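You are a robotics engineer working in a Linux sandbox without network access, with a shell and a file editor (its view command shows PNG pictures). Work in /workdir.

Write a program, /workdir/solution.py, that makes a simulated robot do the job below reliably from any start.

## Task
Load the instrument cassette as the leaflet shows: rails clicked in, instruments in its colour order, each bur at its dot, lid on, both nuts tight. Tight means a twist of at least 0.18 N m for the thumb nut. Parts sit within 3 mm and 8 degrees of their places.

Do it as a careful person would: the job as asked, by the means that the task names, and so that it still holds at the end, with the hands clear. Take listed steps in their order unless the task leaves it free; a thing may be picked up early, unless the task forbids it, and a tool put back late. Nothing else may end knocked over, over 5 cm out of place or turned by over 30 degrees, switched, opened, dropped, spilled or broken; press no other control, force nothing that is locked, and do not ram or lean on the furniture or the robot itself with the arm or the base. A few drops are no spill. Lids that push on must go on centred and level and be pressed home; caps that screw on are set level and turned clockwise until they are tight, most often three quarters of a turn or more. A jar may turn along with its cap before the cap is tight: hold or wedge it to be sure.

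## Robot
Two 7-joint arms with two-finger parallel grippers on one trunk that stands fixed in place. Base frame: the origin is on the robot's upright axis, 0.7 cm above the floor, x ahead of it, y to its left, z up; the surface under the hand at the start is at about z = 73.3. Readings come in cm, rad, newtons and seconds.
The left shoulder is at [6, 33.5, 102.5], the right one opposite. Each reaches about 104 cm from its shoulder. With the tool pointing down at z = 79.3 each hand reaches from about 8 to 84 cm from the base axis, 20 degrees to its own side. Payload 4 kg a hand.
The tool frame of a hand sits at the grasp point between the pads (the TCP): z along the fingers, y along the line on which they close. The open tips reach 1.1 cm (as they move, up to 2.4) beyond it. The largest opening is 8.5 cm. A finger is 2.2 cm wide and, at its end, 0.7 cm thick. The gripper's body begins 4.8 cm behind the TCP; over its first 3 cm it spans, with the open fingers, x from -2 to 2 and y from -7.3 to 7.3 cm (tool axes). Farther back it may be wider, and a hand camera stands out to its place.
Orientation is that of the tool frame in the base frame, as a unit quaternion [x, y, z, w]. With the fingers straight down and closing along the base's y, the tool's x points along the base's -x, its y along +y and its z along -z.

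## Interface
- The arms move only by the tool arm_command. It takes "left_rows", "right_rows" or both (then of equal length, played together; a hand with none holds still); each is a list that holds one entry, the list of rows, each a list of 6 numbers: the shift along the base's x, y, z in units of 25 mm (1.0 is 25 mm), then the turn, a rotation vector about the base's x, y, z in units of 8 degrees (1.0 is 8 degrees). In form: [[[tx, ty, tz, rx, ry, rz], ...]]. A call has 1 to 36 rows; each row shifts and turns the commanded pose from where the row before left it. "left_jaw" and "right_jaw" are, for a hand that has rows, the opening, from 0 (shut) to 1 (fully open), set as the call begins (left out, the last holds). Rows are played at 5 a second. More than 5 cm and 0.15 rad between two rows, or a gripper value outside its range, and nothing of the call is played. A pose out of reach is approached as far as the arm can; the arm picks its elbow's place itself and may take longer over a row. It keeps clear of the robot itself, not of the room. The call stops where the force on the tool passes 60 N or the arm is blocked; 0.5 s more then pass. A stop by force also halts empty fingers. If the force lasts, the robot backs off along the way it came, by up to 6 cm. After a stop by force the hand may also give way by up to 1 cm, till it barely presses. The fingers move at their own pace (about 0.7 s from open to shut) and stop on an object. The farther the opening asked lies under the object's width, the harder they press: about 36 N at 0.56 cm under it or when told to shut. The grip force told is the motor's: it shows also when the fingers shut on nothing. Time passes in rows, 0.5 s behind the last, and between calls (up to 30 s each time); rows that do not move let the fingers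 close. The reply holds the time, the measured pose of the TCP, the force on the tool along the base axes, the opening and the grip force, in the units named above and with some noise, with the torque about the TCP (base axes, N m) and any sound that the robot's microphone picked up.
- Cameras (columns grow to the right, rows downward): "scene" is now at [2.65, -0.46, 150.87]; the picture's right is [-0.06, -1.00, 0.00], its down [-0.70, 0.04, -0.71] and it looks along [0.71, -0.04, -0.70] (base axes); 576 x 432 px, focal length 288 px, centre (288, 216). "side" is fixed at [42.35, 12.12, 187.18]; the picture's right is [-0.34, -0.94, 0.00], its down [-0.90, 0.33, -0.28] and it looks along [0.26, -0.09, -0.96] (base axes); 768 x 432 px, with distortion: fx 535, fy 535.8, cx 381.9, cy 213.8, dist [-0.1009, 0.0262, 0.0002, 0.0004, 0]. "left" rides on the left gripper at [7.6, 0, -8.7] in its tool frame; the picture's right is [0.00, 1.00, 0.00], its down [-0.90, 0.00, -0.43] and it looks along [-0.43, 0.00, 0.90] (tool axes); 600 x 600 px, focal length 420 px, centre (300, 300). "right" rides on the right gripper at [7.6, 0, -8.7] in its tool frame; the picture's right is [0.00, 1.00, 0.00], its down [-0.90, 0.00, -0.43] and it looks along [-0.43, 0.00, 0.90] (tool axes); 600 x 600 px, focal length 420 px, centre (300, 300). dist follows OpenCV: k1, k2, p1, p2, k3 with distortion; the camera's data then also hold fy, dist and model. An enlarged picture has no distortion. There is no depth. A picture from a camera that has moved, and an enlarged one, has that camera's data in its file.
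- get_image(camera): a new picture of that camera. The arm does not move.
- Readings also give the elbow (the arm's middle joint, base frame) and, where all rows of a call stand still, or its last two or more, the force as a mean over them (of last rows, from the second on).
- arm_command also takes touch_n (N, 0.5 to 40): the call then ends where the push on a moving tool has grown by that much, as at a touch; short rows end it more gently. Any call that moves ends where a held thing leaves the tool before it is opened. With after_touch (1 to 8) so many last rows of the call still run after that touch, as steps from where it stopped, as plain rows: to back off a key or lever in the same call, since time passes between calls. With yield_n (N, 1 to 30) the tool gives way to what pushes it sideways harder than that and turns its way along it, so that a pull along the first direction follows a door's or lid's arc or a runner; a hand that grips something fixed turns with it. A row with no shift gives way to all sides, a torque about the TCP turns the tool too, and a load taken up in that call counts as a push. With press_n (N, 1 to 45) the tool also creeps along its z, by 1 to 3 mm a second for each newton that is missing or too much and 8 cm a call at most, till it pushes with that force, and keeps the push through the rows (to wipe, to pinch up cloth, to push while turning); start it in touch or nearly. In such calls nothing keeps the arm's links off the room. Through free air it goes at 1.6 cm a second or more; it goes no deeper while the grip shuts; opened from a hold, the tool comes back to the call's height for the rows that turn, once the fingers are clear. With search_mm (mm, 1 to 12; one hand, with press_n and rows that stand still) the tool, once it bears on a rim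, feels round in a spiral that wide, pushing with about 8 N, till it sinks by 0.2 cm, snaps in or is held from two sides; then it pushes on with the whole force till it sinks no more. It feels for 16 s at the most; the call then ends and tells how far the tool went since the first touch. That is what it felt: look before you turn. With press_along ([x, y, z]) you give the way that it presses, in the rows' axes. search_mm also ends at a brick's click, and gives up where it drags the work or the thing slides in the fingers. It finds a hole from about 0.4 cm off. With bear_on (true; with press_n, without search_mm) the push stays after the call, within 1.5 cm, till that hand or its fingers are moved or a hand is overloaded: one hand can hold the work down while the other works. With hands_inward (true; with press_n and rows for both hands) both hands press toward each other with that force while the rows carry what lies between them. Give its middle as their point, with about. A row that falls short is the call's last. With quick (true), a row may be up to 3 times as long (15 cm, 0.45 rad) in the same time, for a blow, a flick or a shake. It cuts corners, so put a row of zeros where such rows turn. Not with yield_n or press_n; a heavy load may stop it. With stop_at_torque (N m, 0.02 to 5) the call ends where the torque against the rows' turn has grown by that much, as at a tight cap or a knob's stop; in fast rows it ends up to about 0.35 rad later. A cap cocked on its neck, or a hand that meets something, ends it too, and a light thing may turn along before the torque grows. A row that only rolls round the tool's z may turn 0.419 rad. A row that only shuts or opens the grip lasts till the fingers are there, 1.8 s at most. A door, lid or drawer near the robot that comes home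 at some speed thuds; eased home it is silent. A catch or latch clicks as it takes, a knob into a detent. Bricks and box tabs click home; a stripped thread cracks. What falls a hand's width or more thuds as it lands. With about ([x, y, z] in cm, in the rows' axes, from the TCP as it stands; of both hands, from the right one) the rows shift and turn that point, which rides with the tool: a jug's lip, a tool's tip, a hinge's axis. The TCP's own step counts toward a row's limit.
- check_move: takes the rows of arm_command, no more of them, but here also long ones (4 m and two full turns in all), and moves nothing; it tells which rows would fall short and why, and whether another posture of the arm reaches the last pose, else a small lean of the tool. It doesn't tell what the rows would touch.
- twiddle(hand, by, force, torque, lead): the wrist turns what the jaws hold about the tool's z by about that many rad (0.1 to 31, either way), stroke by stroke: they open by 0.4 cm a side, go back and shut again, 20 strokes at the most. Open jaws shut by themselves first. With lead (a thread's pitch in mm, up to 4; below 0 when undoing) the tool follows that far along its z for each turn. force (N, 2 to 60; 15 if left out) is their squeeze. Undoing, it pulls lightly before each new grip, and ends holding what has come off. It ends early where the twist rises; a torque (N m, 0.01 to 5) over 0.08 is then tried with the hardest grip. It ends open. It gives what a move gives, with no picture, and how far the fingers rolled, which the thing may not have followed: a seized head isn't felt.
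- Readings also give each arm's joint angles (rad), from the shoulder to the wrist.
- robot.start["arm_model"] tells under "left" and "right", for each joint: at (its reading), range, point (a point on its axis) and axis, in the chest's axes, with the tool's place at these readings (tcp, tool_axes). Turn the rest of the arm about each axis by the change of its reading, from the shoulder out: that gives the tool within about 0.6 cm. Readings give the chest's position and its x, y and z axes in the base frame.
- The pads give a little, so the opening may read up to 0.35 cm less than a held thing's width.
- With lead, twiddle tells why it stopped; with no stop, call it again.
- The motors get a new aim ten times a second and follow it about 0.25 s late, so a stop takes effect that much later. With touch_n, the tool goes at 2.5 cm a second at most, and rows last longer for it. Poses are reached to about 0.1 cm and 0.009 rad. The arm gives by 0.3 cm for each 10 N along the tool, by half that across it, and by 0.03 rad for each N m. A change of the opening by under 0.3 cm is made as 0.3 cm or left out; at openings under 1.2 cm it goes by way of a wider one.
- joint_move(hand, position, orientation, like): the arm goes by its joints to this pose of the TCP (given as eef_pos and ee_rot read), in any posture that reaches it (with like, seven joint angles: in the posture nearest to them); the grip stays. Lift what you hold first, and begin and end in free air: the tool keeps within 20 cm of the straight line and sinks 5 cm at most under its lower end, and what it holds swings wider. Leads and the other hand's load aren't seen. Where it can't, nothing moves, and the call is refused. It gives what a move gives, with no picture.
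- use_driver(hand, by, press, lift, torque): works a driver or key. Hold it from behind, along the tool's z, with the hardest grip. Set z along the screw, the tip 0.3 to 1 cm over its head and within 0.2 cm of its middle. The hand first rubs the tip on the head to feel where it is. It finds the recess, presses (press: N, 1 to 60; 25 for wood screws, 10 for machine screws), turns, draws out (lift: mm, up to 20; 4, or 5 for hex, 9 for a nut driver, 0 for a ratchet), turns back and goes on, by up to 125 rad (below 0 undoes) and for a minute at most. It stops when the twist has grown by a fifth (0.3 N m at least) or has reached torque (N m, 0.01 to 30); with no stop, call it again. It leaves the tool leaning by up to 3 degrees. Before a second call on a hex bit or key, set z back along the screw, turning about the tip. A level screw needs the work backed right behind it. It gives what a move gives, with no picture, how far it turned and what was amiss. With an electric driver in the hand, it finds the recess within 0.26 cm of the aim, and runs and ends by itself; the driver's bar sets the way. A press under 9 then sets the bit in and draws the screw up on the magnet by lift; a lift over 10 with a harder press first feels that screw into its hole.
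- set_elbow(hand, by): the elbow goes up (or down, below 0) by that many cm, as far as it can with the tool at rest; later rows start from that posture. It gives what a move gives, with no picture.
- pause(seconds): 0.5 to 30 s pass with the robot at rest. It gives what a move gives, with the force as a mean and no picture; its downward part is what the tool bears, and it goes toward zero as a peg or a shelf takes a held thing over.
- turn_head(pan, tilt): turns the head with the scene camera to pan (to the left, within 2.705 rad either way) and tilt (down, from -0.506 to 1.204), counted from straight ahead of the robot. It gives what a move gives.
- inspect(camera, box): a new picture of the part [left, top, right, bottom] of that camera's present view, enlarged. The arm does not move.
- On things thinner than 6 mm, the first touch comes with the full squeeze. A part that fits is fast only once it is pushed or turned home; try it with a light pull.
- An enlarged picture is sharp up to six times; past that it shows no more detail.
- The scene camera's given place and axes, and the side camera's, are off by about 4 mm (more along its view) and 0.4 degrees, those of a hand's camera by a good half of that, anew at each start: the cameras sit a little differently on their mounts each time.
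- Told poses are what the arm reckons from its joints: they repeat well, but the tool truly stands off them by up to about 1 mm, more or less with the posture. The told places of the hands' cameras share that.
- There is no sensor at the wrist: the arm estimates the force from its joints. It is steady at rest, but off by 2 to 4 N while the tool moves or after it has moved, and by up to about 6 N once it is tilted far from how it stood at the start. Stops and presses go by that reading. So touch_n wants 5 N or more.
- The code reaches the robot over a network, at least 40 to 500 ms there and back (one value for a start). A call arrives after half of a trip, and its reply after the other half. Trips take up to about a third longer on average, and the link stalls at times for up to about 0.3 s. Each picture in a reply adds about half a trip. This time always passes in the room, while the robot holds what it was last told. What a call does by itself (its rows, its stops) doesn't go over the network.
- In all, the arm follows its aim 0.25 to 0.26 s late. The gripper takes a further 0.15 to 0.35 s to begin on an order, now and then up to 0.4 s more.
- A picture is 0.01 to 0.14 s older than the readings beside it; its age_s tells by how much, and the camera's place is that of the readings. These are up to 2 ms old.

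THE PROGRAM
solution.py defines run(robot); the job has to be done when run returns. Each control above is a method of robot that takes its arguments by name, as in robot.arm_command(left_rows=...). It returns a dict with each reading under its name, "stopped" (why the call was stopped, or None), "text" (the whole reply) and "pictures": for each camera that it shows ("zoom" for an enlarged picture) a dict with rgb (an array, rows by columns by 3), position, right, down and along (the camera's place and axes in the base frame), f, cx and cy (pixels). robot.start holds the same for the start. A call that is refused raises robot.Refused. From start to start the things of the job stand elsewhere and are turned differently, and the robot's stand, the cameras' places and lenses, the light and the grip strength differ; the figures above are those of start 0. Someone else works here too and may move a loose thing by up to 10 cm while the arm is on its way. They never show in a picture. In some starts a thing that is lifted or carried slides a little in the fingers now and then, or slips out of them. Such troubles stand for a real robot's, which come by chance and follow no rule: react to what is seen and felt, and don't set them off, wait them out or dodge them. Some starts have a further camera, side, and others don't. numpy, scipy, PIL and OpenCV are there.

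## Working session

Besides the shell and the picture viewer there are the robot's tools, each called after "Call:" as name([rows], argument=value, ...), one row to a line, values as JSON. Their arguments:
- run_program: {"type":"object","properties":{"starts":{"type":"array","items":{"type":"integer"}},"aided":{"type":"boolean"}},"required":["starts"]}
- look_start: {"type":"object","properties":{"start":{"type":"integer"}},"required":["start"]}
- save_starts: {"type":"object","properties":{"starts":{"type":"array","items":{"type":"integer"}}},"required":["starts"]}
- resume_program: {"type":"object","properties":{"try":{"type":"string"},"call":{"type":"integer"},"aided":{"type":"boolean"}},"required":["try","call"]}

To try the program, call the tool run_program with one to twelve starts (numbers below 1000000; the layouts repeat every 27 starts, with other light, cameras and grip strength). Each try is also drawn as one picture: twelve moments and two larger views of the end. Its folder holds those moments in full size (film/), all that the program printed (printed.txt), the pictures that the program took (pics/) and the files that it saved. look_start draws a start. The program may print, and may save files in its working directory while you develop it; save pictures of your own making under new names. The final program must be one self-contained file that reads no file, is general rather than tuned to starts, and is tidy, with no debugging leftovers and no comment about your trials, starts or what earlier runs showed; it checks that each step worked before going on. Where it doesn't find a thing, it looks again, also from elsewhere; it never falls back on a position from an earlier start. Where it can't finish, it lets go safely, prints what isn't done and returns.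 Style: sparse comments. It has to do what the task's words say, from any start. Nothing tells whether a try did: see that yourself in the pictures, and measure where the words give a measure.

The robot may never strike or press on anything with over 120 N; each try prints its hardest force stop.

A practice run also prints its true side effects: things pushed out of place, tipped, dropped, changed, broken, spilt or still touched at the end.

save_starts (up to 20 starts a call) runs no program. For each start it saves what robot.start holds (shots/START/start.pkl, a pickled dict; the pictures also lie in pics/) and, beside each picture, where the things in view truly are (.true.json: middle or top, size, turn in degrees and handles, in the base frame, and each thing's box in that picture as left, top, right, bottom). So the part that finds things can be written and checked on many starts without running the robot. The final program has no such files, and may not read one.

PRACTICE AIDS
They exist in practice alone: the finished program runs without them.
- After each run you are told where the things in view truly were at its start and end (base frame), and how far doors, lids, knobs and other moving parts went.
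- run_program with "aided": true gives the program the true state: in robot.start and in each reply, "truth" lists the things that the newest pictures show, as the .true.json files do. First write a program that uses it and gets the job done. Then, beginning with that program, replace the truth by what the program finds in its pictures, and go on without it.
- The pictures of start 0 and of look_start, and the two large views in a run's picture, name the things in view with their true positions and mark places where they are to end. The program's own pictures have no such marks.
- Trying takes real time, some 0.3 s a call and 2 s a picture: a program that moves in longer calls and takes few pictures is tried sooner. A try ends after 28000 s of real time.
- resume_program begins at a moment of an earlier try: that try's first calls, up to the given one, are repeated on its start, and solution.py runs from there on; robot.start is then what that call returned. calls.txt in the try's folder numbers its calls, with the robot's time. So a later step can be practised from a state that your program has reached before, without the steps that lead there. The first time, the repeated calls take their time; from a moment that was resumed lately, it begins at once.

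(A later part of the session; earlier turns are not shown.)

```bash
cd /workdir; cat src/h_job.py
```

```text
# ---------------------------------------------------------------- the job

ATTEMPTS = 15
EMPTY = .1                                        # the opening of fingers that hold nothing


class Job:
    def __init__(self, robot):
        self.cell = Cell(robot)
        self.troubles = (Setback, robot.Refused)

    def take(self, part, plan):
        cell, arm, grasp = self.cell, plan.arm, plan.grasp
        arm.travel(raised(plan.tool, HOVER), max(grasp['opening'], 3.5))
        view = arm.camera.look(part.centre, 2 * part.shape.radius + 3)
        if part is cell.lid:
            pose = fit_grid(view, part.pose, LID_TOP)
            share = pose is not None
        else:
            pose, share = fit(part.shape, part.pose, [view], (.2, .2, .03, 0, 0, 1.5), shift(*part.centre),
                              [(shape, raised(pose, -.2)) for shape, pose in cell.obstacles(part)])
        if share < .55:
            raise Setback(f'the {part.name} is no longer where it was')
        part.pose = pose
        tool = pose @ grasp['pose']
        arm.move(raised(tool, 1.5), pace=.3, **arm.jaw(grasp['opening']))
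        arm.push(raised(tool, -part.dip), pace=.3, touch_n=8)
        if arm.tool[2, 3] - tool[2, 3] > .3:
            raise Setback(f'the fingers met something on the way to the {part.name}')
        arm.set_opening(0)
        if abs(arm.opening - grasp['width'] + .1) > .35 or arm.opening < EMPTY:
            raise Setback(f'the fingers did not close on the {part.name}')
        x, _, z = (inv(arm.tool) @ tool)[:3, 3]
        arm.held, arm.grip = part, shift(x, 0, z) @ inv(grasp['pose'])
        arm.move(raised(tool, 1.5), pace=.4)

    def put_down(self, arm, goal):
        tool = goal @ inv(arm.grip)
        arm.travel(raised(tool, 1.5))
        arm.push(raised(tool, -.25), pace=.3, touch_n=8)
        self.let_go(arm)

    @staticmethod
    def let_go(arm):
        arm.held.pose, arm.held = arm.tool @ arm.grip, None
        arm.set_opening(arm.opening + RELEASE)
        arm.move(raised(arm.aim, 2), pace=.5)
        arm.rise()

    def roll(self, arm, start, end):
        arm.travel(raised(start, 1), 0)
        arm.push(raised(start, -.3))
        arm.push(raised(end, -.3))
        arm.move(raised(end, .5), pace=.2)
        arm.rise()

    def views_of(self, part, pose, arm):
        """Views of the part by both hands, brought into line by the thing that it goes on."""
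        cell, base = self.cell, self.cell.base_of(part)
        views = []
        for eye in (arm, arm.other):
            motion = cell.register(eye, base)
            if motion is None:
                continue
            if eye is arm:
                seen = inv(motion) @ base.pose
                cell.move_work(inv(motion) @ cell.cassette.pose)
                motion = base.pose @ inv(seen)
            views.append(eye.camera.look(apply(pose, [part.shape.middle])[0], 2 * part.shape.radius + 3).moved(motion))
        if not views:
            raise Setback(f'the {base.name} is not in sight')
        return views

    def measure_grip(self, arm, motion):
        """Finds how the part sits in the fingers."""
        cell, part = self.cell, arm.held
        pose = arm.tool @ arm.grip
        if part is cell.lid:
            pose = fit_grid(arm.other.camera.look(pose[:3, 3] + LID_TOP * UP, 26).moved(motion), pose, LID_TOP)
        else:
            views, blockers = self.views_of(part, pose, arm), cell.obstacles()
            fits = [fit(part.shape, pose, views, (.2, .1, .2, 1.5, 4, 1.5), arm.tool @ shift(0, 0, 2), blockers)]
            if fits[0][1] < .85:
                fits += [fit(part.shape, pose, views, (.5, .15, .5, 3, 15, 3), arm.tool @ shift(0, 0, 2), blockers)
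                         for _ in range(2)]
            pose, share = max(fits, key=lambda result: result[1])
            pose = pose if share > .5 else None
        if pose is None:
            raise Setback(f'the {part.name} cannot be made out in the fingers')
        arm.grip = inv(arm.tool) @ pose

    def insert(self, part, plan):
        cell, arm = self.cell, plan.arm
        seat = inv(cell.cassette.pose) @ raised(plan.goal, -part.let_go)

        def tool_at(height):
            return raised(cell.cassette.pose @ seat, height) @ inv(arm.grip)

        def height():
            return arm.tool[2, 3] - tool_at(0)[2, 3]

        motion = cell.register(arm.other, cell.base_of(part))
        if motion is None and part is cell.lid:
            raise Setback('the cassette is not in sight')
        arm.travel(tool_at(part.entry + 1))
        for _ in range(3):
            self.measure_grip(arm, motion)
            if not Planner(cell, part).clear(tool_at(part.let_go)[None], arm.opening, -.1)[0]:
                raise Setback(f'the {part.name} has slid in the fingers')
            arm.move(tool_at(part.entry + .6), pace=.3)
            arm.move(tool_at(part.entry + .25), pace=.2)
            inside = max(part.entry - .5, -.1)
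            arm.push(tool_at(inside), pace=.12)
            for radius in (.12, .25):
                if height() > max(inside, 0) + .27:
                    arm.push(*shift(*lathe((-.05, radius), sides=8).T) @ arm.aim, arm.aim, pace=.1)
            if height() < max(inside, 0) + .27:
                arm.push(tool_at(part.let_go or -.2), pace=.15)
                if not isinstance(part, Bur) or height() < part.let_go + .3:
                    break
            arm.move(tool_at(part.entry + 1), pace=.4)
        else:
            raise Setback(f'the {part.name} does not go into its seat')
        if isinstance(part, Nut):
            arm.twiddle(3)
        elif not part.let_go:
            arm.press(part.force)
        self.let_go(arm)

    def tighten(self, part, arm):
        """Runs the nut down till the twist rises, then measures the twist that it holds."""
        place = shift(*part.centre[:2], self.cell.seat_of(part)[2, 3])
        grasps = part.grasps[:len(ALL_ROUND)]
        tools, opening = place @ grasps['pose'], grasps[0]['opening']
        tool = tools[np.argmin(Planner.effort(arm, tools) + .1 * abs(arm.posture(tools)[0][:, 6]))]
        for _ in range(6):
            arm.travel(tool, opening)
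            if arm.twiddle(20):
                break
        arm.travel(tool, opening)
        self.cell.fast = self.twist(arm) > TIGHT
        arm.set_opening(opening)
        arm.rise()

    def twist(self, arm):
        """The torque that shut fingers keep up while they turn past one lobe, less what is read with open ones."""
        def torques(steps):
            for _ in range(steps):
                arm.push(arm.aim @ turn('z', 2), pace=.1)
                yield arm.reading('ft_torque')[2]

        idle = np.mean([*torques(7)])
        arm.set_opening(0)
        return np.convolve([*torques(18)], np.ones(6) / 6, 'valid').max() - idle

    def push_home(self, part, arm):
        """Presses on the part's top with shut fingers."""
        top = part.shape.points[:, 2].max()
        for x in part.press_at:
            table = from_above(0, 0, top, 0, places=(x,), yaws=ALL_ROUND if isinstance(part, Round) else (0, 180))
            tools = part.pose @ table['pose']
            costs = table['cost'] + Planner.effort(arm, tools) + apart(tools, arm.aim)[1] / 200
            tool = tools[np.argmin(costs + 5 * ~Planner(self.cell, part).clear(raised(tools, -part.let_go), 0))]
            arm.travel(raised(tool, 1), 0)
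            arm.push(raised(tool, -.2), pace=.3)
            arm.press(part.force)
            arm.rise()

    def check(self, part, arm):
        """How far the part still stands above its seat, or None if it is not in it."""
        cell, seat = self.cell, self.cell.seat_of(part)
        if part is cell.lid:
            cell.go_over(arm, part.centre, 28, apply(seat, LID.points))
            pose = fit_grid(arm.camera.look(part.centre, 28), seat, LID_TOP)
            share = pose is not None
        else:
            pose, share = fit(part.shape, raised(seat, .1), self.views_of(part, seat, arm), (.1, .1, .25, 1.5, 1.5, .5),
                              blockers=cell.obstacles(part))
        if share < .5:
            return None
        aside, above, angle = cell.offset(part, pose)
        if aside > part.leeway + .1 or angle > 7:
            return None
        part.pose = pose
        return above

    def secure(self, part, arm):
        """Takes a part that is in its seat home, if it is not yet; tells whether it is."""
        for _ in range(4):
            above = self.check(part, arm)
            if isinstance(part, Rail) and self.cell.fast:
                return True
            if above is None:
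                return False
            if above < part.leeway and (self.cell.fast or not part.locks):
                return True
            (self.tighten if isinstance(part, Nut) else self.push_home)(part, arm)
        return False

    def make_room(self, part):
        """Lays aside a loose neighbour that keeps the fingers from the part; tells whether there was one."""
        cell = self.cell
        gaps = {other: part.shape.gap(part.pose[None], other.shape, other.pose)[0] for other in cell.parts
                if other is not part and other.pose is not None and (other in cell.instruments or not other.seated)}
        for other in sorted((other for other in gaps if gaps[other] < 1.2), key=gaps.get):
            cell.locate(other)
            plan = Planner(cell, other).staged(other.pose)
            if plan:
                other.seated = False
                self.take(other, plan)
                self.put_down(plan.arm, plan.goal)
                return True
        return False

    def load(self, part):
        """Takes the part to its seat, or a stage nearer to it; tells whether it is there."""
        cell = self.cell
        if part.seat is None:
            cell.read_dots()
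        cell.locate(part)
        if np.less(cell.offset(part, part.pose), (.6, part.entry + .3, 10)).all():
            if self.secure(part, cell.nearest_arm(part.centre)):
                return True
        planner = Planner(cell, part)
        plan = planner.best()
        if plan is None:
            if not self.make_room(part):
                self.roll(*planner.stroke())
            return False
        if not plan.final:
            self.take(part, plan)
            self.put_down(plan.arm, plan.goal)
            return False
        hover = raised(plan.goal, part.entry + 1 - part.let_go)
        cell.post_watcher(plan.arm, np.array([plan.tool, hover @ plan.grasp['pose']]), part, hover)
        self.take(part, plan)
        self.insert(part, plan)
        return self.secure(part, plan.arm)

    def set_aside(self, arm):
        """Lays what the hand holds on a bare place the way it lay before, or else back where it was."""
        part = arm.held
        lying = turn('z', ALL_ROUND) @ shift(*-part.centre) @ part.pose
        lying = raised(lying, -np.minimum(part.shape.lowest(lying), gripper(arm.opening).lowest(lying @ inv(arm.grip))))
        goals = np.concatenate([[part.pose], *(place @ lying for place in Planner(self.cell, part).free_places())])
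        tools = goals @ inv(arm.grip)
        costs = Planner.effort(arm, tools) + np.dot((.02, .005), apart(tools, arm.aim))
        self.put_down(arm, goals[np.argmin(np.r_[20, costs[1:]])])

    def free_hands(self):
        for arm in self.cell.arms:
            if arm.held and arm.opening < EMPTY:
                fallen = arm.tool @ arm.grip
                arm.held.pose, arm.held = raised(fallen, self.cell.table + .5 - arm.held.shape.lowest(fallen)), None
            if arm.held:
                self.set_aside(arm)
            elif gripper(arm.opening).lowest(arm.tool) < self.cell.travel_height - 2:
                arm.set_opening(arm.opening + RELEASE)
                arm.rise()

    def persist(self, what, step, *arguments):
        """Repeats the step till it tells of success, and sorts things out after each setback."""
        cell, doubt = self.cell, False
        for arm in cell.arms:
            arm.shunned.clear()
        for _ in range(ATTEMPTS):
            try:
                if doubt:
                    self.free_hands()
                    cell.follow_cassette()
                    doubt = False
                if step(*arguments):
                    return
            except self.troubles as trouble:
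                print(f'{what}: {trouble}'[:90])
                doubt, (arm, goal) = True, cell.last_goal
                arm.shunned.append(goal)
        raise Setback(f'no success with the {what}')

    def review(self):
        """Looks over the loose contents before they are covered."""
        cell, arm = self.cell, self.cell.arms[1]
        cell.go_over(arm, cell.cassette.centre, 28, apply(cell.cassette.pose, CASSETTE.points))
        cell.post_watcher(arm, np.array([arm.aim] * 2), cell.block, raised(cell.block.pose, 2))
        for part in (cell.block, *cell.instruments, *cell.burs):
            above = self.check(part, arm)
            part.seated = above is not None and above < 1.5 * part.leeway
            part.pose = cell.seat_of(part)
        return True

    def load_all(self, parts):
        while part := next((part for part in parts if not part.seated), None):
            self.cell.fast = False
            self.persist(part.name, self.load, part)
            part.seated, part.pose = True, self.cell.seat_of(part)

    def work(self):
        cell = self.cell
        self.persist('survey', cell.survey)
        contents = [*cell.rails, cell.block, *cell.instruments, *cell.burs]
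        self.load_all(contents)
        self.persist('review', self.review)
        self.load_all([*contents, cell.lid, *cell.nuts])

    def withdraw(self):
        self.free_hands()
        for arm in self.cell.arms:
            arm.travel(arm.home)
        return True


def run(robot):
    job = Job(robot)
    for stage in (job.work, lambda: job.persist('withdrawal', job.withdraw)):
        try:
            stage()
        except Setback as trouble:
            print(f'Gave up: {trouble}.')
    missing = [part.name for part in job.cell.parts if not part.seated]
    print(f'Not done: {", ".join(missing)}.' if missing else 'The cassette is loaded and closed.')
```

```bash
cd /workdir; cat src/g_plan.py src/e_parts.py
```

```text
# ---------------------------------------------------------------- choosing grasps

MARGIN, HOVER, RELEASE = .12, 2.5, .4


@dataclass
class Plan:
    cost: float
    arm: Arm
    grasp: np.void
    tool: np.ndarray                              # where the hand takes the part
    goal: np.ndarray                              # where the part goes
    final: bool = True                            # whether that is its seat


class Planner:
    def __init__(self, cell, part):
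        self.cell, self.part = cell, part
        self.obstacles = cell.obstacles(part, cell.cassette if part.snug else None)

    def clear(self, tools, opening, margin=MARGIN):
        hand, tools = gripper(opening), raised(tools, MARGIN + .01)
        free = hand.lowest(tools) > self.cell.table + margin
        for obstacle in self.obstacles:
            free[free] = hand.gap(tools[free], *obstacle) > margin
        return free

    @staticmethod
    def effort(arm, tools):
        lean = np.degrees(np.arccos(np.clip(-tools[:, 2, 2], -1, 1)))
        effort = (lean / 55) ** 4 + np.maximum(0, -arm.side * tools[:, 1, 3] / 25) ** 2
        possible = (lean < 72) & (norm(arm.wrist(tools), axis=1) < FARTHEST)
        effort[~possible] = np.inf
        effort[possible] += arm.posture(tools[possible])[1]
        return effort

    def picks(self, arm, pose):
        """The grasps by which the arm can take the part at that pose, each as deep as it goes."""
        table = self.part.grasps.copy()
        tools = pose @ table['pose']
        table['cost'] += self.effort(arm, tools) + 8 * tools[:, 2, 1] ** 2
        pending, done = np.isfinite(table['cost']) & (abs(tools[:, 2, 1]) < .6), np.zeros(len(table), bool)
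        for share in (0, .25, .5, .75, 1):
            for opening in np.unique(table['opening'][pending]):
                tried = np.flatnonzero(pending & (table['opening'] == opening))
                higher = raised(tools[tried], share * table['give'][tried])
                free = self.clear(higher, opening)
                table['pose'][tried[free]] = inv(pose) @ higher[free]
                table['cost'][tried[free]] += 2 * share ** 2
                pending[tried[free]], done[tried[free]] = False, True
        return table[done]

    def prospects(self, pose):
        """How well the part can be taken at that pose: up to 1 for each kind of grasp."""
        picks = np.concatenate([self.picks(arm, pose) for arm in self.cell.arms])
        return sum(1 / (1 + picks['cost'][picks['width'] == width].min()) for width in np.unique(picks['width']))

    def carry(self, arm, pose, picks, goals, coaxial=False):
        """The best way of taking the part by one of the picks and letting go of it at one of the goals."""
        if coaxial:
            picks = picks[picks['pose'][:, 2, 2] < -.999]
        pick, goal = every(np.arange(len(picks)), np.arange(len(goals)))
        tools = goals[goal] @ picks['pose'][pick]
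        costs = picks['cost'][pick] + self.effort(arm, tools) + 5 * np.maximum(0, arm.side * tools[:, 1, 2]) ** 2
        order = np.argsort(costs)[:np.isfinite(costs).sum()]
        for first in range(0, len(order), 40):
            batch = order[first:first + 40]
            widths, free = picks['width'][pick[batch]], np.zeros(len(batch), bool)
            for width in np.unique(widths):
                free[widths == width] = self.clear(tools[batch[widths == width]], width + RELEASE)
            if free.any():
                i = batch[free][0]
                return Plan(costs[i], arm, picks[pick[i]], pose @ picks['pose'][pick[i]], goals[goal[i]])
        return None

    def direct(self, pose):
        """The best plan that takes the part from that pose to its seat."""
        part = self.part
        goals = raised(self.cell.cassette.pose @ part.seat, part.let_go) @ part.symmetries
        plans = [self.carry(arm, pose, self.picks(arm, pose), goals, isinstance(part, Nut)) for arm in self.cell.arms]
        return min(filter(None, plans), key=lambda plan: plan.cost, default=None)

    def free_places(self):
        """Bare places of the table in front of the work, nearest first."""
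        cell, radius = self.cell, self.part.shape.radius
        front = min(board.centre[0] for board in cell.boards) - 16 - radius
        x, y = every((front, front - 3), cell.cassette.centre[1] + np.arange(-30, 31, 10))
        places = shift(x, y, cell.table)
        room = Shape((None, box(radius + 1, radius + 1, (0, 3))))
        for obstacle in cell.obstacles(self.part):
            places = places[room.gap(places, *obstacle) > 0]
        places = places[np.unique(places[:, 1, 3], return_index=True)[1]]
        return sorted(places, key=lambda place: apart(place, self.part.pose)[0] + apart(place, cell.cassette.pose)[0])

    def staged(self, pose):
        """The best plan that puts the part down where it can then be taken to its seat."""
        part, best = self.part, None
        picks = [(arm, self.picks(arm, pose)) for arm in self.cell.arms]
        for place in self.free_places():
            for (rank, rest), yaw in itertools.product(enumerate(part.rests), ALL_ROUND[::3]):
                resting = turn('z', yaw) @ rest @ shift(*-part.shape.middle)
                resting = place @ raised(resting, -part.shape.lowest(resting))
                goals = resting @ (part.symmetries if isinstance(part, Round) else np.eye(4)[None])
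                plans = [self.carry(arm, pose, table, raised(goals, .05)) for arm, table in picks]
                plan = min(filter(None, plans), key=lambda plan: plan.cost, default=None)
                if plan and (not best or plan.cost + rank < best.cost):
                    onward = plan if part.seat is None else self.direct(resting)
                    plan.cost += rank + 2 + (onward.cost if onward else 50 - 5 * self.prospects(resting))
                    plan.final = False
                    best = plan if not best or plan.cost < best.cost else best
            if best and best.cost < 30:
                break
        return best

    def best(self):
        plans = [self.direct(self.part.pose)]
        if not plans[0] or plans[0].cost > 4:
            plans.append(self.staged(self.part.pose))
        return min(filter(None, plans), key=lambda plan: plan.cost, default=None)

    def stroke(self):
        """The arm, and the two ends of a stroke of its shut fingers, that rolls the part toward the open."""
        part, options = self.part, []
        radius = part.shape.halves[0, 1]
        top = shift(*apply(part.pose, part.shape.centres)[0] + radius * UP) @ turn('z', heading(part.pose[:3, part.long_axis]))
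        lead, along, tilt, yaw, lean = every(np.arange(-.3, .5, .1), (0, -.4, .4), (0, -10, 10, -20, 20), (0, 180),
                                             (0, -15, 15, -30, 30, -40, 40))
        for arm, way in itertools.product(self.cell.arms, (1, -1)):
            def rolled(pose, distance):
                return top @ shift(0, way * distance, 0) @ inv(top) @ pose

            distance = lead + .6
            starts = (top @ turn('x', tilt) @ shift(along, -way * lead, 0) @ turn('z', yaw) @ turn('y', lean) @ DOWN
                      @ shift(-.8 * np.sign(lean), 0, -fingertip(0)))
            ends = rolled(starts, 2 * distance)
            costs = np.maximum(self.effort(arm, starts), self.effort(arm, ends))
            costs += abs(along) + abs(tilt) / 10 + abs(lean) / 30 - 2 * distance
            costs[~(self.clear(starts, 0, .03) & self.clear(ends, 0, .03))] = np.inf
            track = rolled(raised(part.pose, .4), np.array([.5, 1, 1.5, 2]))
            free = np.cumprod(np.min([part.shape.gap(track, *obstacle) for obstacle in self.obstacles], axis=0) > -.1)
            costs -= free.sum() + 3 * max(clear and self.prospects(raised(pose, -.4)) for clear, pose in zip(free, track))
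            options.append((costs.min(), arm, starts[costs.argmin()], ends[costs.argmin()]))
        cost, *stroke = min(options, key=lambda option: option[0])
        if not part.rolls or abs(part.pose[2, part.long_axis]) > .7 or np.isinf(cost):
            raise Setback(f'there is no way to grip the {part.name}')
        return stroke


# ---------------------------------------------------------------- how each part is held and seated

GRASP = np.dtype([('pose', float, (4, 4)), ('width', float), ('opening', float), ('give', float), ('cost', float)])
ALL_ROUND = np.arange(0, 360, 15)


def grasps(pinches, width, opening, give, cost):
    """Grasps in a part's frame. A pinch lies between the fingertips; give is how much higher it may be taken."""
    table = np.zeros(len(pinches), GRASP)
    table['pose'] = pinches @ shift(0, 0, -fingertip(width))
    table['width'], table['opening'], table['give'], table['cost'] = width, opening, give, cost
    return table


def from_above(width, opening, floor, give, places=(0,), yaws=(0, 180), leans=(0, 10, 20, 30, 40), cost=0):
    """Grasps of an upright part that reach down to that height on it."""
    x, yaw, lean = every(places, yaws, np.union1d(leans, np.negative(leans)))
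    height = floor + 1.1 * abs(np.sin(np.radians(lean)))
    return grasps(shift(x, 0, height) @ turn('z', yaw) @ turn('y', lean) @ DOWN, width, opening, give,
                  cost + abs(x) / 3 + (lean / 25) ** 2)


def from_aside(radius, height, opening, give, slants=(0, 20, 28, 36, 44), slide=.62, cost=0):
    """Grasps of a round part lying down. Slanted ones take it with the pads' lower corners."""
    roll, way, slant = every(ALL_ROUND, (1, -1), np.union1d(slants, np.negative(slants)))
    slide = slide * way * np.sign(slant)
    depth = (radius - (1.1 - abs(slide)) * abs(np.sin(np.radians(slant)))) / np.cos(np.radians(slant))
    pinches = shift(0, 0, height) @ turn('z', roll) @ turn('y', way * (90 - slant)) @ DOWN @ shift(slide, 0, depth)
    return grasps(pinches, 2 * radius, opening, give, cost + (slant / 50) ** 2)


class Thing:
    def __init__(self, name, shape, pose=None):
        self.name, self.shape, self.pose = name, shape, pose

    @property
    def centre(self):
        return apply(self.pose, [self.shape.middle])[0]


class Part(Thing):
    """Something to be loaded. Its seat is its final pose in the cassette's frame."""

    long_axis = 0                                 # which of its own axes that is
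    lies = np.eye(4)[None]                        # the ways in which it may be found lying
    rests = np.eye(4)[None]                       # the ways in which it may be put down, best first
    symmetries = np.eye(4)[None]
    spread = (.3, .3, .6, 12, 4, 2)               # how far a first guess of its pose may be off
    least_share = .6                              # the share of its outline that a picture must show
    entry = .4                                    # how far over its seat it is still free
    let_go = 0                                    # how far over its seat the fingers may have to leave it
    leeway = .2                                   # how far over its seat it may seem to be when it is home
    dip = .1                                      # how much deeper than their grasp the fingers aim
    force = 40                                    # the push, in N, that takes it home
    locks = False                                 # whether it must be heard or felt to be fast
    press_at = (0,)                               # where along its length it is pushed
    rolls = False                                 # whether a fingertip can roll it out of a corner
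    snug = False                                  # its grasps are made to just fit inside the cassette's rim

    def __init__(self, name, shape, seat=None):
        super().__init__(name, shape)
        self.seat, self.seated = seat, False

    def tidy(self, pose):
        """Of the poses that look the same, the one that the grasps are written for."""
        return pose


class Rail(Part):
    lies = turn('x', np.arange(-135, 181, 45))
    rests = turn('x', [0, 90, -90])
    symmetries = turn('z', [0, 180])
    force, locks, press_at = 47, True, (-3.4, 3.4)

    def __init__(self, name, y):
        super().__init__(name, RAIL, shift(RAIL_X, y, FLOOR))
        x, side, yaw = every((0, -NOTCH_PITCH, NOTCH_PITCH), (1, -1), (1, -1))
        in_notches = (shift(x, -.6 * side, 1.8) @ turn('x', 45 * side) @ turn('z', 90 * yaw) @ DOWN
                      @ shift(-.4 * side * yaw, 0, .8))
        flat = from_above(1.8, 2.8, -.45, .4, places=(0, -3, 3), cost=1)
        self.grasps = np.concatenate([from_above(1.2, 2.2, .7, .2, places=(0, -1.1, 1.1, -3.4, 3.4)),
                                      grasps(in_notches, 3.45, 3.78, .15, 1 + abs(x) / 2), flat, flat])
        rolls = np.repeat(shift(0, 0, .9) @ self.rests[1:], len(flat), axis=0)
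        self.grasps['pose'][-len(rolls):] = rolls @ self.grasps['pose'][-len(rolls):]


class Block(Part):
    lies = turn('z', [0, 180] * 4) @ turn('x', np.repeat([0, 90, 180, 270], 2))
    entry, snug, press_at = .5, True, (-3.5, 3.5)

    def __init__(self):
        super().__init__('bur block', BLOCK, shift(BLOCK_X, BLOCK_Y, FLOOR) @ turn('z', 90))
        self.grasps = from_above(2.2, 3.2, .75, .2, places=(0, -2, 2, -4, 4))


class Instrument(Part):
    spread = (.3, .3, .6, 0, 3, 2)
    entry, force, snug, rolls = 1.1, 25, True, True

    def __init__(self, colour):
        super().__init__(f'{colour} instrument', instrument(colour))
        self.colour = colour
        self.grasps = from_above(1, 2, -.4, .15, places=(0, -1.5, 1.5))

    def tidy(self, pose):
        along = pose[:3, 0] * (1 if pose[1, 0] > 0 else -1)
        return shift(*pose[:3, 3]) @ turn('z', heading(along)) @ turn('y', -np.degrees(np.arcsin(along[2])))


class Round(Part):
    long_axis, rolls = 2, True
    symmetries = turn('z', ALL_ROUND)

    def tidy(self, pose):
        tilt = np.degrees(np.arccos(np.clip(pose[2, 2], -1, 1)))
        return shift(*pose[:3, 3]) @ turn('z', heading(pose[:3, 2])) @ turn('y', tilt)


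class Bur(Round):
    lies, rests = turn('y', [83, 92, 103]), turn('y', [90])
    spread, least_share = (.15, .15, .7, 0, 5, 5), .74
    entry, let_go, dip, force = 1.2, .4, .22, 15

    def __init__(self, colour):
        super().__init__(f'{colour} bur', BURS[colour])
        self.colour = colour
        head, radius = self.shape.pieces[0][1], self.shape.halves[0, 0]
        widest = head[head[:, 0] > radius - .065, 2].mean()
        roll, way, slide = every(ALL_ROUND, (90, -90), (0, -.5, .5))
        by_its_ends = shift(0, 0, 1.77) @ turn('z', roll) @ turn('x', way) @ shift(slide, 0, .4)
        by_its_shank = np.concatenate([from_aside(.15, height, 1.25, .06, (0, 8, 20), cost=2) for height in (.5, 1.2)])
        pad_ends = apply(by_its_shank['pose'], box(1.1, 0, fingertip(.3) - np.array([0, .7])))[..., 2].max(1)
        self.grasps = np.concatenate([
            from_above(2 * radius, 2 * radius + 1, 2, .3, yaws=ALL_ROUND),
            from_aside(radius, widest, 2 * radius + 1, .3),
            from_aside(radius, widest, 2 * radius + .4, .3, cost=1),
            *(from_aside(radius, widest + off, 2 * radius + .4, .3, (0,), cost=1.5) for off in (-.8, .8)),
            by_its_shank[pad_ends < 1.8],
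            grasps(by_its_ends, 3.5, 4.3, .3, 3 + abs(slide))])


class Lid(Part):
    entry, leeway, force = STUD_TOP - RIM, .4, 15

    def __init__(self):
        super().__init__('lid', LID, shift(0, 0, RIM))
        self.grasps = np.concatenate([from_above(1.4, 3, LID_TOP + .3, 0, yaws=(90, 270)),
                                      from_above(5, 6.4, LID_TOP + .3, 0, cost=.5)])


class Nut(Round):
    lies = turn('y', [0, 77, -77, 180])
    rests = turn('y', [0, 90])
    spread = (.4, .4, 1, 3, 3, 5)
    entry, let_go, locks = 1.6, .4, True

    def __init__(self, name, y):
        super().__init__(name, NUT, shift(0, y, RIM + .3))
        self.grasps = np.concatenate([from_above(2.5, 3.6, 3, 0, yaws=ALL_ROUND, leans=(0,)),
                                      from_aside(1.25, 3.4, 3.6, .8, slide=0, cost=1)])
```

```bash
cd /workdir; cat src/f_cell.py
```

```text
# ---------------------------------------------------------------- the workplace: finding things

ROUGH_TABLE = 73.3
PRINTED_HUES = {'red': 2, 'orange': 25, 'yellow': 48, 'green': 120, 'purple': 262}
DOT_TINTS = {'grey': (.93, .94, .98), 'gold': (1.09, .91, .47), 'white': (1.27, 1.25, 1.26),
             'brown': (.74, .52, .46), 'pink': (1.2, .84, .99), 'black': (.4, .4, .41)}


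class Cell:
    """What is known of the table and the things on it, and how it is found out."""

    def __init__(self, robot):
        self.robot, self.readings = robot, dict(robot.start)
        self.arms = [Arm(self, 'left'), Arm(self, 'right')]
        self.head = Camera(self, 'scene')
        self.table = ROUGH_TABLE
        self.surveyed = False
        self.fast = False                         # the part in work was heard to click in, or felt to be tight
        self.last_goal = None                     # the arm that travelled last, and where to
        self.cassette, self.leaflet = Thing('cassette', CASSETTE), Thing('leaflet', LEAFLET)
        self.boards = [Thing('plain board', PLAIN_BOARD), Thing('tool board', TOOL_BOARD)]
        self.rails = [Rail('right rail', -RAIL_Y), Rail('left rail', RAIL_Y)]
        self.block, self.lid = Block(), Lid()
        self.instruments = [Instrument(colour) for colour in PRINTED_HUES]
        self.burs = [Bur(colour) for colour in BURS]
        self.nuts = [Nut('left nut', STUD_Y), Nut('right nut', -STUD_Y)]

    @property
    def parts(self):
        return [*self.rails, self.block, *self.instruments, *self.burs, self.lid, *self.nuts]

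    @property
    def travel_height(self):
        return self.table + 8

    def call(self, control, **arguments):
        reply = getattr(self.robot, control)(**arguments)
        self.readings.update(reply)
        for sound in re.findall('snap|click|pop', str(reply.get('heard'))):
            self.fast = sound != 'pop'
        return reply

    def obstacles(self, *but):
        but += tuple(arm.held for arm in self.arms)
        return [(thing.shape, thing.pose) for thing in [self.cassette, self.leaflet, *self.boards, *self.parts]
                if thing.pose is not None and thing not in but]

    def tall_things(self):
        return [] if self.leaflet.pose is None else [(LEAFLET, self.leaflet.pose)]

    def nearest_arm(self, point):
        return min(self.arms, key=lambda arm: norm(point - arm.shoulder))

    def best_stance(self, arm, poses, costs, points, obstacles, others=None):
        """The cheapest tool pose that shows the arm the points and keeps it off these postures of the other."""
        joints, strain = arm.posture(poses)
        costs = costs + strain + .4 * abs(joints - arm.joints).max(1)
        if others is not None:
            costs += (np.maximum(0, ELBOW_ROOM + 10 - arm.room(joints, others)) / 3) ** 2
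        hand = gripper(arm.opening)
        costs[hand.lowest(poses) < self.travel_height - 1] = np.inf
        best, least = None, np.inf
        for i in np.argsort(costs)[:400]:
            if costs[i] >= least:
                break
            camera = poses[i] @ CAMERA
            local = apply(inv(camera), points)
            hidden = (abs(local[:, :2]) > .68 * local[:, 2:]).any(1)
            for shape, pose in [(hand, poses[i]), *obstacles]:
                hidden |= shape.hides(pose, camera[:3, 3], points)
            if costs[i] + 6 * hidden.mean() < least and arm.clearance(poses[i:i + 1], obstacles)[0] > 3:
                best, least = poses[i], costs[i] + 6 * hidden.mean()
        if best is None:
            raise Setback('there is no place to look from')
        return best

    @staticmethod
    def stances(target, distances, elevations):
        """Tool poses whose cameras have the target in the part of the picture that the fingers leave free."""
        distance, elevation, azimuth, roll = every(distances, elevations, ALL_ROUND, ALL_ROUND[::2])
        cameras = (shift(*target) @ turn('z', azimuth) @ turn('y', 90 - elevation) @ DOWN @ shift(0, 0, -distance)
                   @ turn('z', roll) @ turn('x', -12))
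        return cameras @ inv(CAMERA), abs(distance / distances[0] - 1) * 3 + abs(elevation - elevations[0]) / 20

    def go_over(self, arm, target, distance, points=None):
        poses, costs = self.stances(target, (distance, 1.2 * distance), (90, 80, 70, 60, 50))
        points = [target] if points is None else points
        arm.travel(self.best_stance(arm, poses, costs, points, self.tall_things()), FULL_OPENING)

    def survey(self):
        for arm in self.arms:
            arm.travel(arm.home)
        overview = self.find_boards()
        self.cassette.pose = shift(*np.mean([board.pose[:3, 3] for board in self.boards], axis=0))
        for arm, board in zip(self.arms, self.boards):
            self.cassette.pose = self.find_cassette(arm, self.cassette.pose)
            self.calibrate(arm)
            if self.leaflet.pose is None:
                self.find_leaflet(overview)
            self.survey_board(board)
        self.read_leaflet()
        self.surveyed = True
        return True

    def find_boards(self):
        pan, tilt = self.readings['head pan, tilt']
        for aside in (0, .35, -.35):
            if aside:
                self.call('turn_head', pan=pan + aside, tilt=tilt)
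            plane = self.head.look().footprint(self.table + 1)[0]
            view = self.head.look(plane[:3, 3] + (5, 0, 0), 140)
            scale, reach = 5, 70
            wood = np.uint8(likeness(view.flatten(plane, reach, scale), 'wood') > .5)
            wood = cv2.morphologyEx(cv2.medianBlur(wood, 5), cv2.MORPH_CLOSE, np.ones((3 * scale,) * 2))
            squares = [plane @ shift(x / scale - reach, y / scale - reach, -1) @ turn('z', (45 - angle) % 90 - 45)
                       for (y, x), sides, angle in map(cv2.minAreaRect, cv2.findContours(
                           wood, cv2.RETR_EXTERNAL, cv2.CHAIN_APPROX_SIMPLE)[0])
                       if 20 * scale < min(sides) and max(sides) < 33 * scale]
            if len(squares) >= 2:
                squares = sorted(squares, key=lambda pose: apart(pose, plane)[0])[:2]
                for board, pose in zip(self.boards, sorted(squares, key=lambda pose: -pose[1, 3])):
                    board.pose = pose
                return view
        raise Setback('the boards with the parts are not in sight')

    def find_cassette(self, arm, near):
        for x, y in ((0, 0), (-10, 0), (0, -10), (0, 10), (8, 0)):
            place = shift(x, y, 0) @ near
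            self.go_over(arm, place[:3, 3], 30, apply(place, box(11, 11, 0)))
            view = arm.camera.look()
            for reach, height in itertools.product((13, 20), (FLOOR, RIM + LID_TOP)[:1 + self.surveyed]):
                pose = fit_grid(view, place, height, reach=reach)
                if pose is not None and abs(pose[2, 3] - self.table) < (.6 if self.surveyed else 3):
                    return pose
        raise Setback('the cassette is not in sight')

    def calibrate(self, arm):
        """Corrects the camera's mount, so that it shows the fingers where they are and the cassette level."""
        tool, camera = arm.tool, arm.camera
        views = [camera.look(apply(tool, [(0, 4.5 * side, .2)])[0], 5.5) for side in (1, -1)]
        for view in views:
            view.blockers = []
        seen, share = fit(pads(arm.opening), tool, views, (.25, .25, .3, 0, 0, 0))
        if share < .6:
            raise Setback(f'the {arm.name} camera does not show its fingers')
        tip = apply(tool, [UP])[0]
        level = frame(Rotation.from_rotvec(np.cross(self.cassette.pose[:3, 2], UP)), tip) @ shift(*-tip)
        change = level @ tool @ inv(seen)
        camera.correction = camera.correction @ inv(views[0].pose) @ change @ views[0].pose
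        self.cassette.pose = levelled(change @ self.cassette.pose)
        self.table = self.cassette.pose[2, 3]

    def find_leaflet(self, view):
        foot = shift(*self.cassette.pose[:3, 3] + (24, 0, .3))
        fits = [fit(LEAFLET, foot @ shift(0, y, 0) @ turn('y', 30), [view], (4, 5, .1, 0, 1.5, 6), foot)
                for y in (-5, 0, 5, 10)]
        self.leaflet.pose = max(fits, key=lambda result: result[1])[0]

    def read_leaflet(self):
        """Gives each instrument its notch, from the colour bars in the leaflet's fourth picture."""
        panel, scale = self.leaflet.pose @ shift(0, 13.5, 13.5) @ turn('y', 90), 16
        for arm in (*self.arms, None):
            flat = self.head.look(panel[:3, 3], 30).flatten(panel, 8, scale)
            hue, saturation, _ = cv2.split(cv2.cvtColor(flat / np.float32(np.percentile(flat, 80, (0, 1))), cv2.COLOR_RGB2HSV))
            bars = [ndimage.gaussian_filter(np.float32((abs((hue - PRINTED_HUES[part.colour] + 180) % 360 - 180) < 10)
                                                       & (saturation > .25)), (.3 * scale, 1.5 * scale))
                    for part in self.instruments]
            places = np.array([np.unravel_index(bar.argmax(), bar.shape) for bar in bars]) / scale
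            order = np.argsort(places[:, 0])
            if min(bar.max() for bar in bars) > .08 and (abs(np.diff(places[order], axis=0) - (.65, 0)) < (.4, 1.5)).all():
                self.instruments = [self.instruments[i] for i in order]
                for notch, part in zip(range(2, -3, -1), self.instruments):
                    part.seat = shift(RAIL_X + notch * NOTCH_PITCH, 0, FLOOR + 1.15) @ turn('z', 90)
                return
            if arm:
                arm.travel(arm.home)
        raise Setback('the leaflet cannot be read')

    def read_dots(self):
        """Gives each bur its hole, from the dots on the block."""
        block, arm = self.block, self.nearest_arm(self.boards[1].centre)
        dots, beside = (np.transpose(every(BLOCK_HOLES, y, 1.5)) for y in (.75, -.7))
        for distance in (24, 30, 38):
            self.go_over(arm, block.centre, distance, apply(raised(block.pose, .2), dots))
            view = arm.camera.look(block.centre, 17)
            pose = fit(BLOCK, block.pose, [view], (.2, .2, .2, .5, .5, .5))[0]
            tints = np.array([view.tint(dot, .2).ravel() / view.tint(blue, .2).ravel()[2]
                              for dot, blue in zip(apply(pose, dots), apply(pose, beside))])
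            misses = ((np.array([DOT_TINTS[part.colour] for part in self.burs])[:, None] - tints) ** 2).sum(2)
            burs, holes = linear_sum_assignment(misses)
            if np.sort(misses[burs, holes])[-2] < .12:
                for part, hole in zip(self.burs, holes):
                    part.seat = block.seat @ shift(BLOCK_HOLES[hole], 0, .3)
                return
        raise Setback('the dots on the block cannot be told apart')

    def survey_board(self, board):
        """Measures the board, and looks on and around it for the parts whose places are not known."""
        arm = self.arms[self.boards.index(board)]
        board.pose[2, 3] = self.table
        self.go_over(arm, board.centre, 38, apply(board.pose, box(16, 16, 0)))
        view = arm.camera.look()
        board.pose = max((fit(board.shape, board.pose, [view], (off, off, .05, 0, 0, 2 * off)) for off in (.5, 1, 1, 4, 4)),
                         key=lambda result: result[1])[0]
        for part in self.parts:
            if part.pose is None and part not in self.burs:
                pose = self.guess(part, [view], board.centre)[0]
                if pose is not None and apart(pose, board.pose)[0] < 30:
                    part.pose = pose
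        if board.shape is TOOL_BOARD:
            views = [arm.camera.look(place, 24) for place in apply(board.pose, [(10, 8, 1), (10, -8, 1)])]
            board.pose = fit(TOOL_BOARD, board.pose, views, (.15, .15, .02, 0, 0, .4))[0]
            for part in self.burs:
                if part.pose is None:
                    part.pose = max((self.guess(part, [view], board.centre) for view in views), key=lambda found: found[1])[0]

    def starts(self, part, view):
        """Rough poses at which the view may show the part, each with its spread, its axes and what hides it."""
        shape = part.shape
        if part.pose is not None and part.seat is not None and self.offset(part, part.pose)[0] < 1:
            yield raised(self.seat_of(part), .4), (.2, .2, .4, *[10 / shape.radius] * 3), None, self.obstacles(part)
        if isinstance(part, Bur):
            spots = spot_burs(view.without(self.obstacles(*self.boards, *self.burs)), shape, self.table + 1.1)
            if view.shows(apply(self.cassette.pose, lathe((RIM, 0), (RIM, 6)))).any():
                spots += spot_burs(view.without(self.tall_things()), shape, self.table + RIM)
            for hole in self.boards[1].pose @ RACK_HOLES:
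                if self.has_colour(part, hole, view):
                    yield hole, (.2, .2, .1, 1, 1, 0), None, [(TOOL_BOARD, self.boards[1].pose)]
        else:
            twins = [other for other in self.parts if other is not part and other.shape is shape and other.pose is not None]
            spots = [spot for spot in spot_patches(view, shape, self.table + shape.centres[0, 2] + 1)
                     if all(norm(twin.centre[:2] - spot[:2, 3]) > 2 for twin in twins)]
        for spot, lying in itertools.product(spots, part.lies):
            yield spot @ lying @ shift(*-(shape.centres[0] if shape is NUT else shape.middle)), part.spread, spot, ()

    @staticmethod
    def has_colour(part, pose, view):
        head = apply(pose, part.shape.centres[:1])
        if not view.shows(head)[0]:
            return False
        tint = view.tint(head[0], .4)
        shade = 'black' if tint.max() < .45 else 'grey' if tint.max() < .93 else 'white'
        return likeness(tint, part.colour).item() > .4 and part.colour not in {'black', 'grey', 'white'} - {shade}

    def guess(self, part, views, near):
        """The part's pose from one view or two, or None, and how good a find it is."""
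        view, best, most = views[0], None, 0
        if part is self.lid:
            for spot in spot_patches(view, LID, self.table + 5):
                start = raised(spot, -4.6) @ turn('z', -90 if spot[1, 0] > 0 else 90)
                pose = fit_grid(view, start, LID_TOP)
                if pose is not None and apart(pose, start)[0] < 3:
                    return pose, 1
            return best, most
        for start, *hints in [*self.starts(part, view)] * len(views):
            pose, share = fit(part.shape, start, views, *hints)
            merit = share - .003 * norm(apply(start, [part.shape.middle]) - near)
            if share > part.least_share and merit > most and (part not in self.burs or self.has_colour(part, pose, view)):
                best, most = part.tidy(pose), merit
        return best, most

    def examine(self, part):
        """Measures the part, about where it is believed to be, from two places of a camera."""
        arm, size = self.nearest_arm(part.centre), 2 * part.shape.radius + 4
        corners = apply(part.pose, part.shape.points[::5])
        self.go_over(arm, part.centre, max(22, 1.1 * size), corners)
        view = arm.camera.look(part.centre, size)
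        pose = self.guess(part, [view], part.centre)[0]
        if pose is None:
            part.pose = self.guess(part, [arm.camera.look(part.centre, size + 20)], part.centre)[0]
            return False
        part.pose = pose
        if part is not self.lid:
            angle, length = every(ALL_ROUND, (11, 8))
            steps = turn('z', heading(pose[:3, part.long_axis]) + angle)[:, :3, 0] * length[:, None]
            costs = abs(np.cos(np.radians(angle))) * 1.5 - length / 5
            arm.travel(self.best_stance(arm, shift(*steps.T) @ arm.aim, costs, apply(raised(pose, .3), part.shape.points[::5]),
                                        self.obstacles(part)))
            part.pose = self.guess(part, [view, arm.camera.look(part.centre, size)], part.centre)[0]
            if part.pose is None:
                return False
        self.settle(part, view.eye)
        return True

    def settle(self, part, eye):
        """Moves the part along the line of sight onto the table or a board, if it nearly lies on one."""
        points, ray = apply(part.pose, part.shape.points), eye - part.centre
        ground = np.full(len(points), self.table)
        for board in self.boards:
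            *outline, half_height = board.shape.halves[0]
            ground += 2 * half_height * (abs(apply(inv(board.pose), points)[:, :2]) + .3 < outline).all(1)
        sunk = (ground - points[:, 2]).max()
        if -.3 < sunk < .5:
            part.pose = shift(*sunk * ray / ray[2]) @ part.pose

    def locate(self, part):
        board = self.boards[part in (self.block, *self.instruments, *self.burs)]
        near = board.centre if part.pose is None else part.centre
        for _ in range(3):
            if part.pose is not None and self.examine(part):
                return
        part.pose = None
        if norm(near - board.centre) < 22:
            self.survey_board(board)
        if part.pose is None or not self.examine(part):
            self.search(part, near)

    def search(self, part, near):
        middle = np.mean([board.centre for board in self.boards], axis=0)
        places = middle + np.transpose(every((-22, -4, 14), np.arange(-50, 51, 20), 0))
        for place in [near, *sorted(places, key=lambda place: norm(place - near))]:
            arm = self.nearest_arm(place)
            self.go_over(arm, place, 32, place + box(10, 10, 0))
            part.pose = self.guess(part, [arm.camera.look(place, 26 + 2 * part.shape.radius)], place)[0]
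            if part.pose is not None and self.examine(part):
                return
        raise Setback(f'the {part.name} is not in sight')

    def base_of(self, part):
        """The thing against which the part's place is measured."""
        return self.block if part in self.burs else self.lid if part in self.nuts else self.cassette

    def seat_of(self, part):
        """The part's final pose; of equal ones, the nearest."""
        seats = self.cassette.pose @ part.seat @ part.symmetries
        return seats[apart(seats, part.pose)[1].argmin()]

    def offset(self, part, pose):
        """How far from its seat that pose is: sideways, upward at its highest end, and in angle."""
        error = inv(self.seat_of(part)) @ pose
        ends = apply(error, part.shape.points) - part.shape.points
        angle = np.degrees(np.arccos(min(1, error[2, 2]))) if isinstance(part, Round) else apart(error, np.eye(4))[1]
        return norm(apply(error, [part.shape.middle])[0, :2]), ends[:, 2].max(), angle

    def move_work(self, pose):
        """The cassette is now at that pose, with all that is in it."""
        motion = levelled(pose) @ inv(self.cassette.pose)
        for thing in [self.cassette, *(part for part in self.parts if part.seated)]:
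            thing.pose = motion @ thing.pose

    def follow_cassette(self):
        if self.surveyed:
            self.move_work(self.find_cassette(self.nearest_arm(self.cassette.centre), self.cassette.pose))

    def register(self, arm, base):
        """The motion that takes the base from where the arm's camera shows it to where it is believed to be."""
        if base is self.block:
            held = [body for arm in self.arms for body in arm.obstacles()[1:]]
            seen, share = fit(BLOCK, base.pose, [arm.camera.look(base.centre, 18)], (.2, .2, .15, .3, .3, .5),
                              blockers=self.obstacles(base) + held)
            seen = seen if share > .55 else None
        else:
            seen = fit_grid(arm.camera.look(base.centre, 25), base.pose, LID_TOP if base is self.lid else FLOOR)
        if seen is not None and np.greater(apart(seen, base.pose), (.7, 3)).any():
            raise Setback('the cassette has moved')
        return None if seen is None else base.pose @ inv(seen)

    def post_watcher(self, holder, tools, part, pose):
        """Sets the other hand's camera on the part, as the holder will have it at the last of these tool poses."""
        watcher = holder.other
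        points = apply(pose, np.transpose(every(0, 0, (.1, .6, 1.2, 1.8))) if isinstance(part, Round) else part.shape.points)
        target = points.mean(0)
        poses, costs = self.stances(target, (30, 38), (45, 35, 55))
        poses, costs = np.concatenate([[watcher.aim], poses]), np.r_[-.5, costs]
        rays = (poses @ CAMERA)[:, :3, 3] - target
        costs += 4 * (1 - norm(np.cross(unit(rays), unit((tools[-1] @ CAMERA)[:3, 3] - target)), axis=1))
        costs[(norm(rays, axis=1) > 44) | (abs(unit(rays)[:, 2] - .68) > .2)] = np.inf
        stance = self.best_stance(watcher, poses, costs, points, [*self.obstacles(part), (gripper(2), tools[-1])],
                                  np.linspace(*holder.posture(tools)[0], 5))
        if (stance != watcher.aim).any():
            watcher.travel(stance, FULL_OPENING)
```

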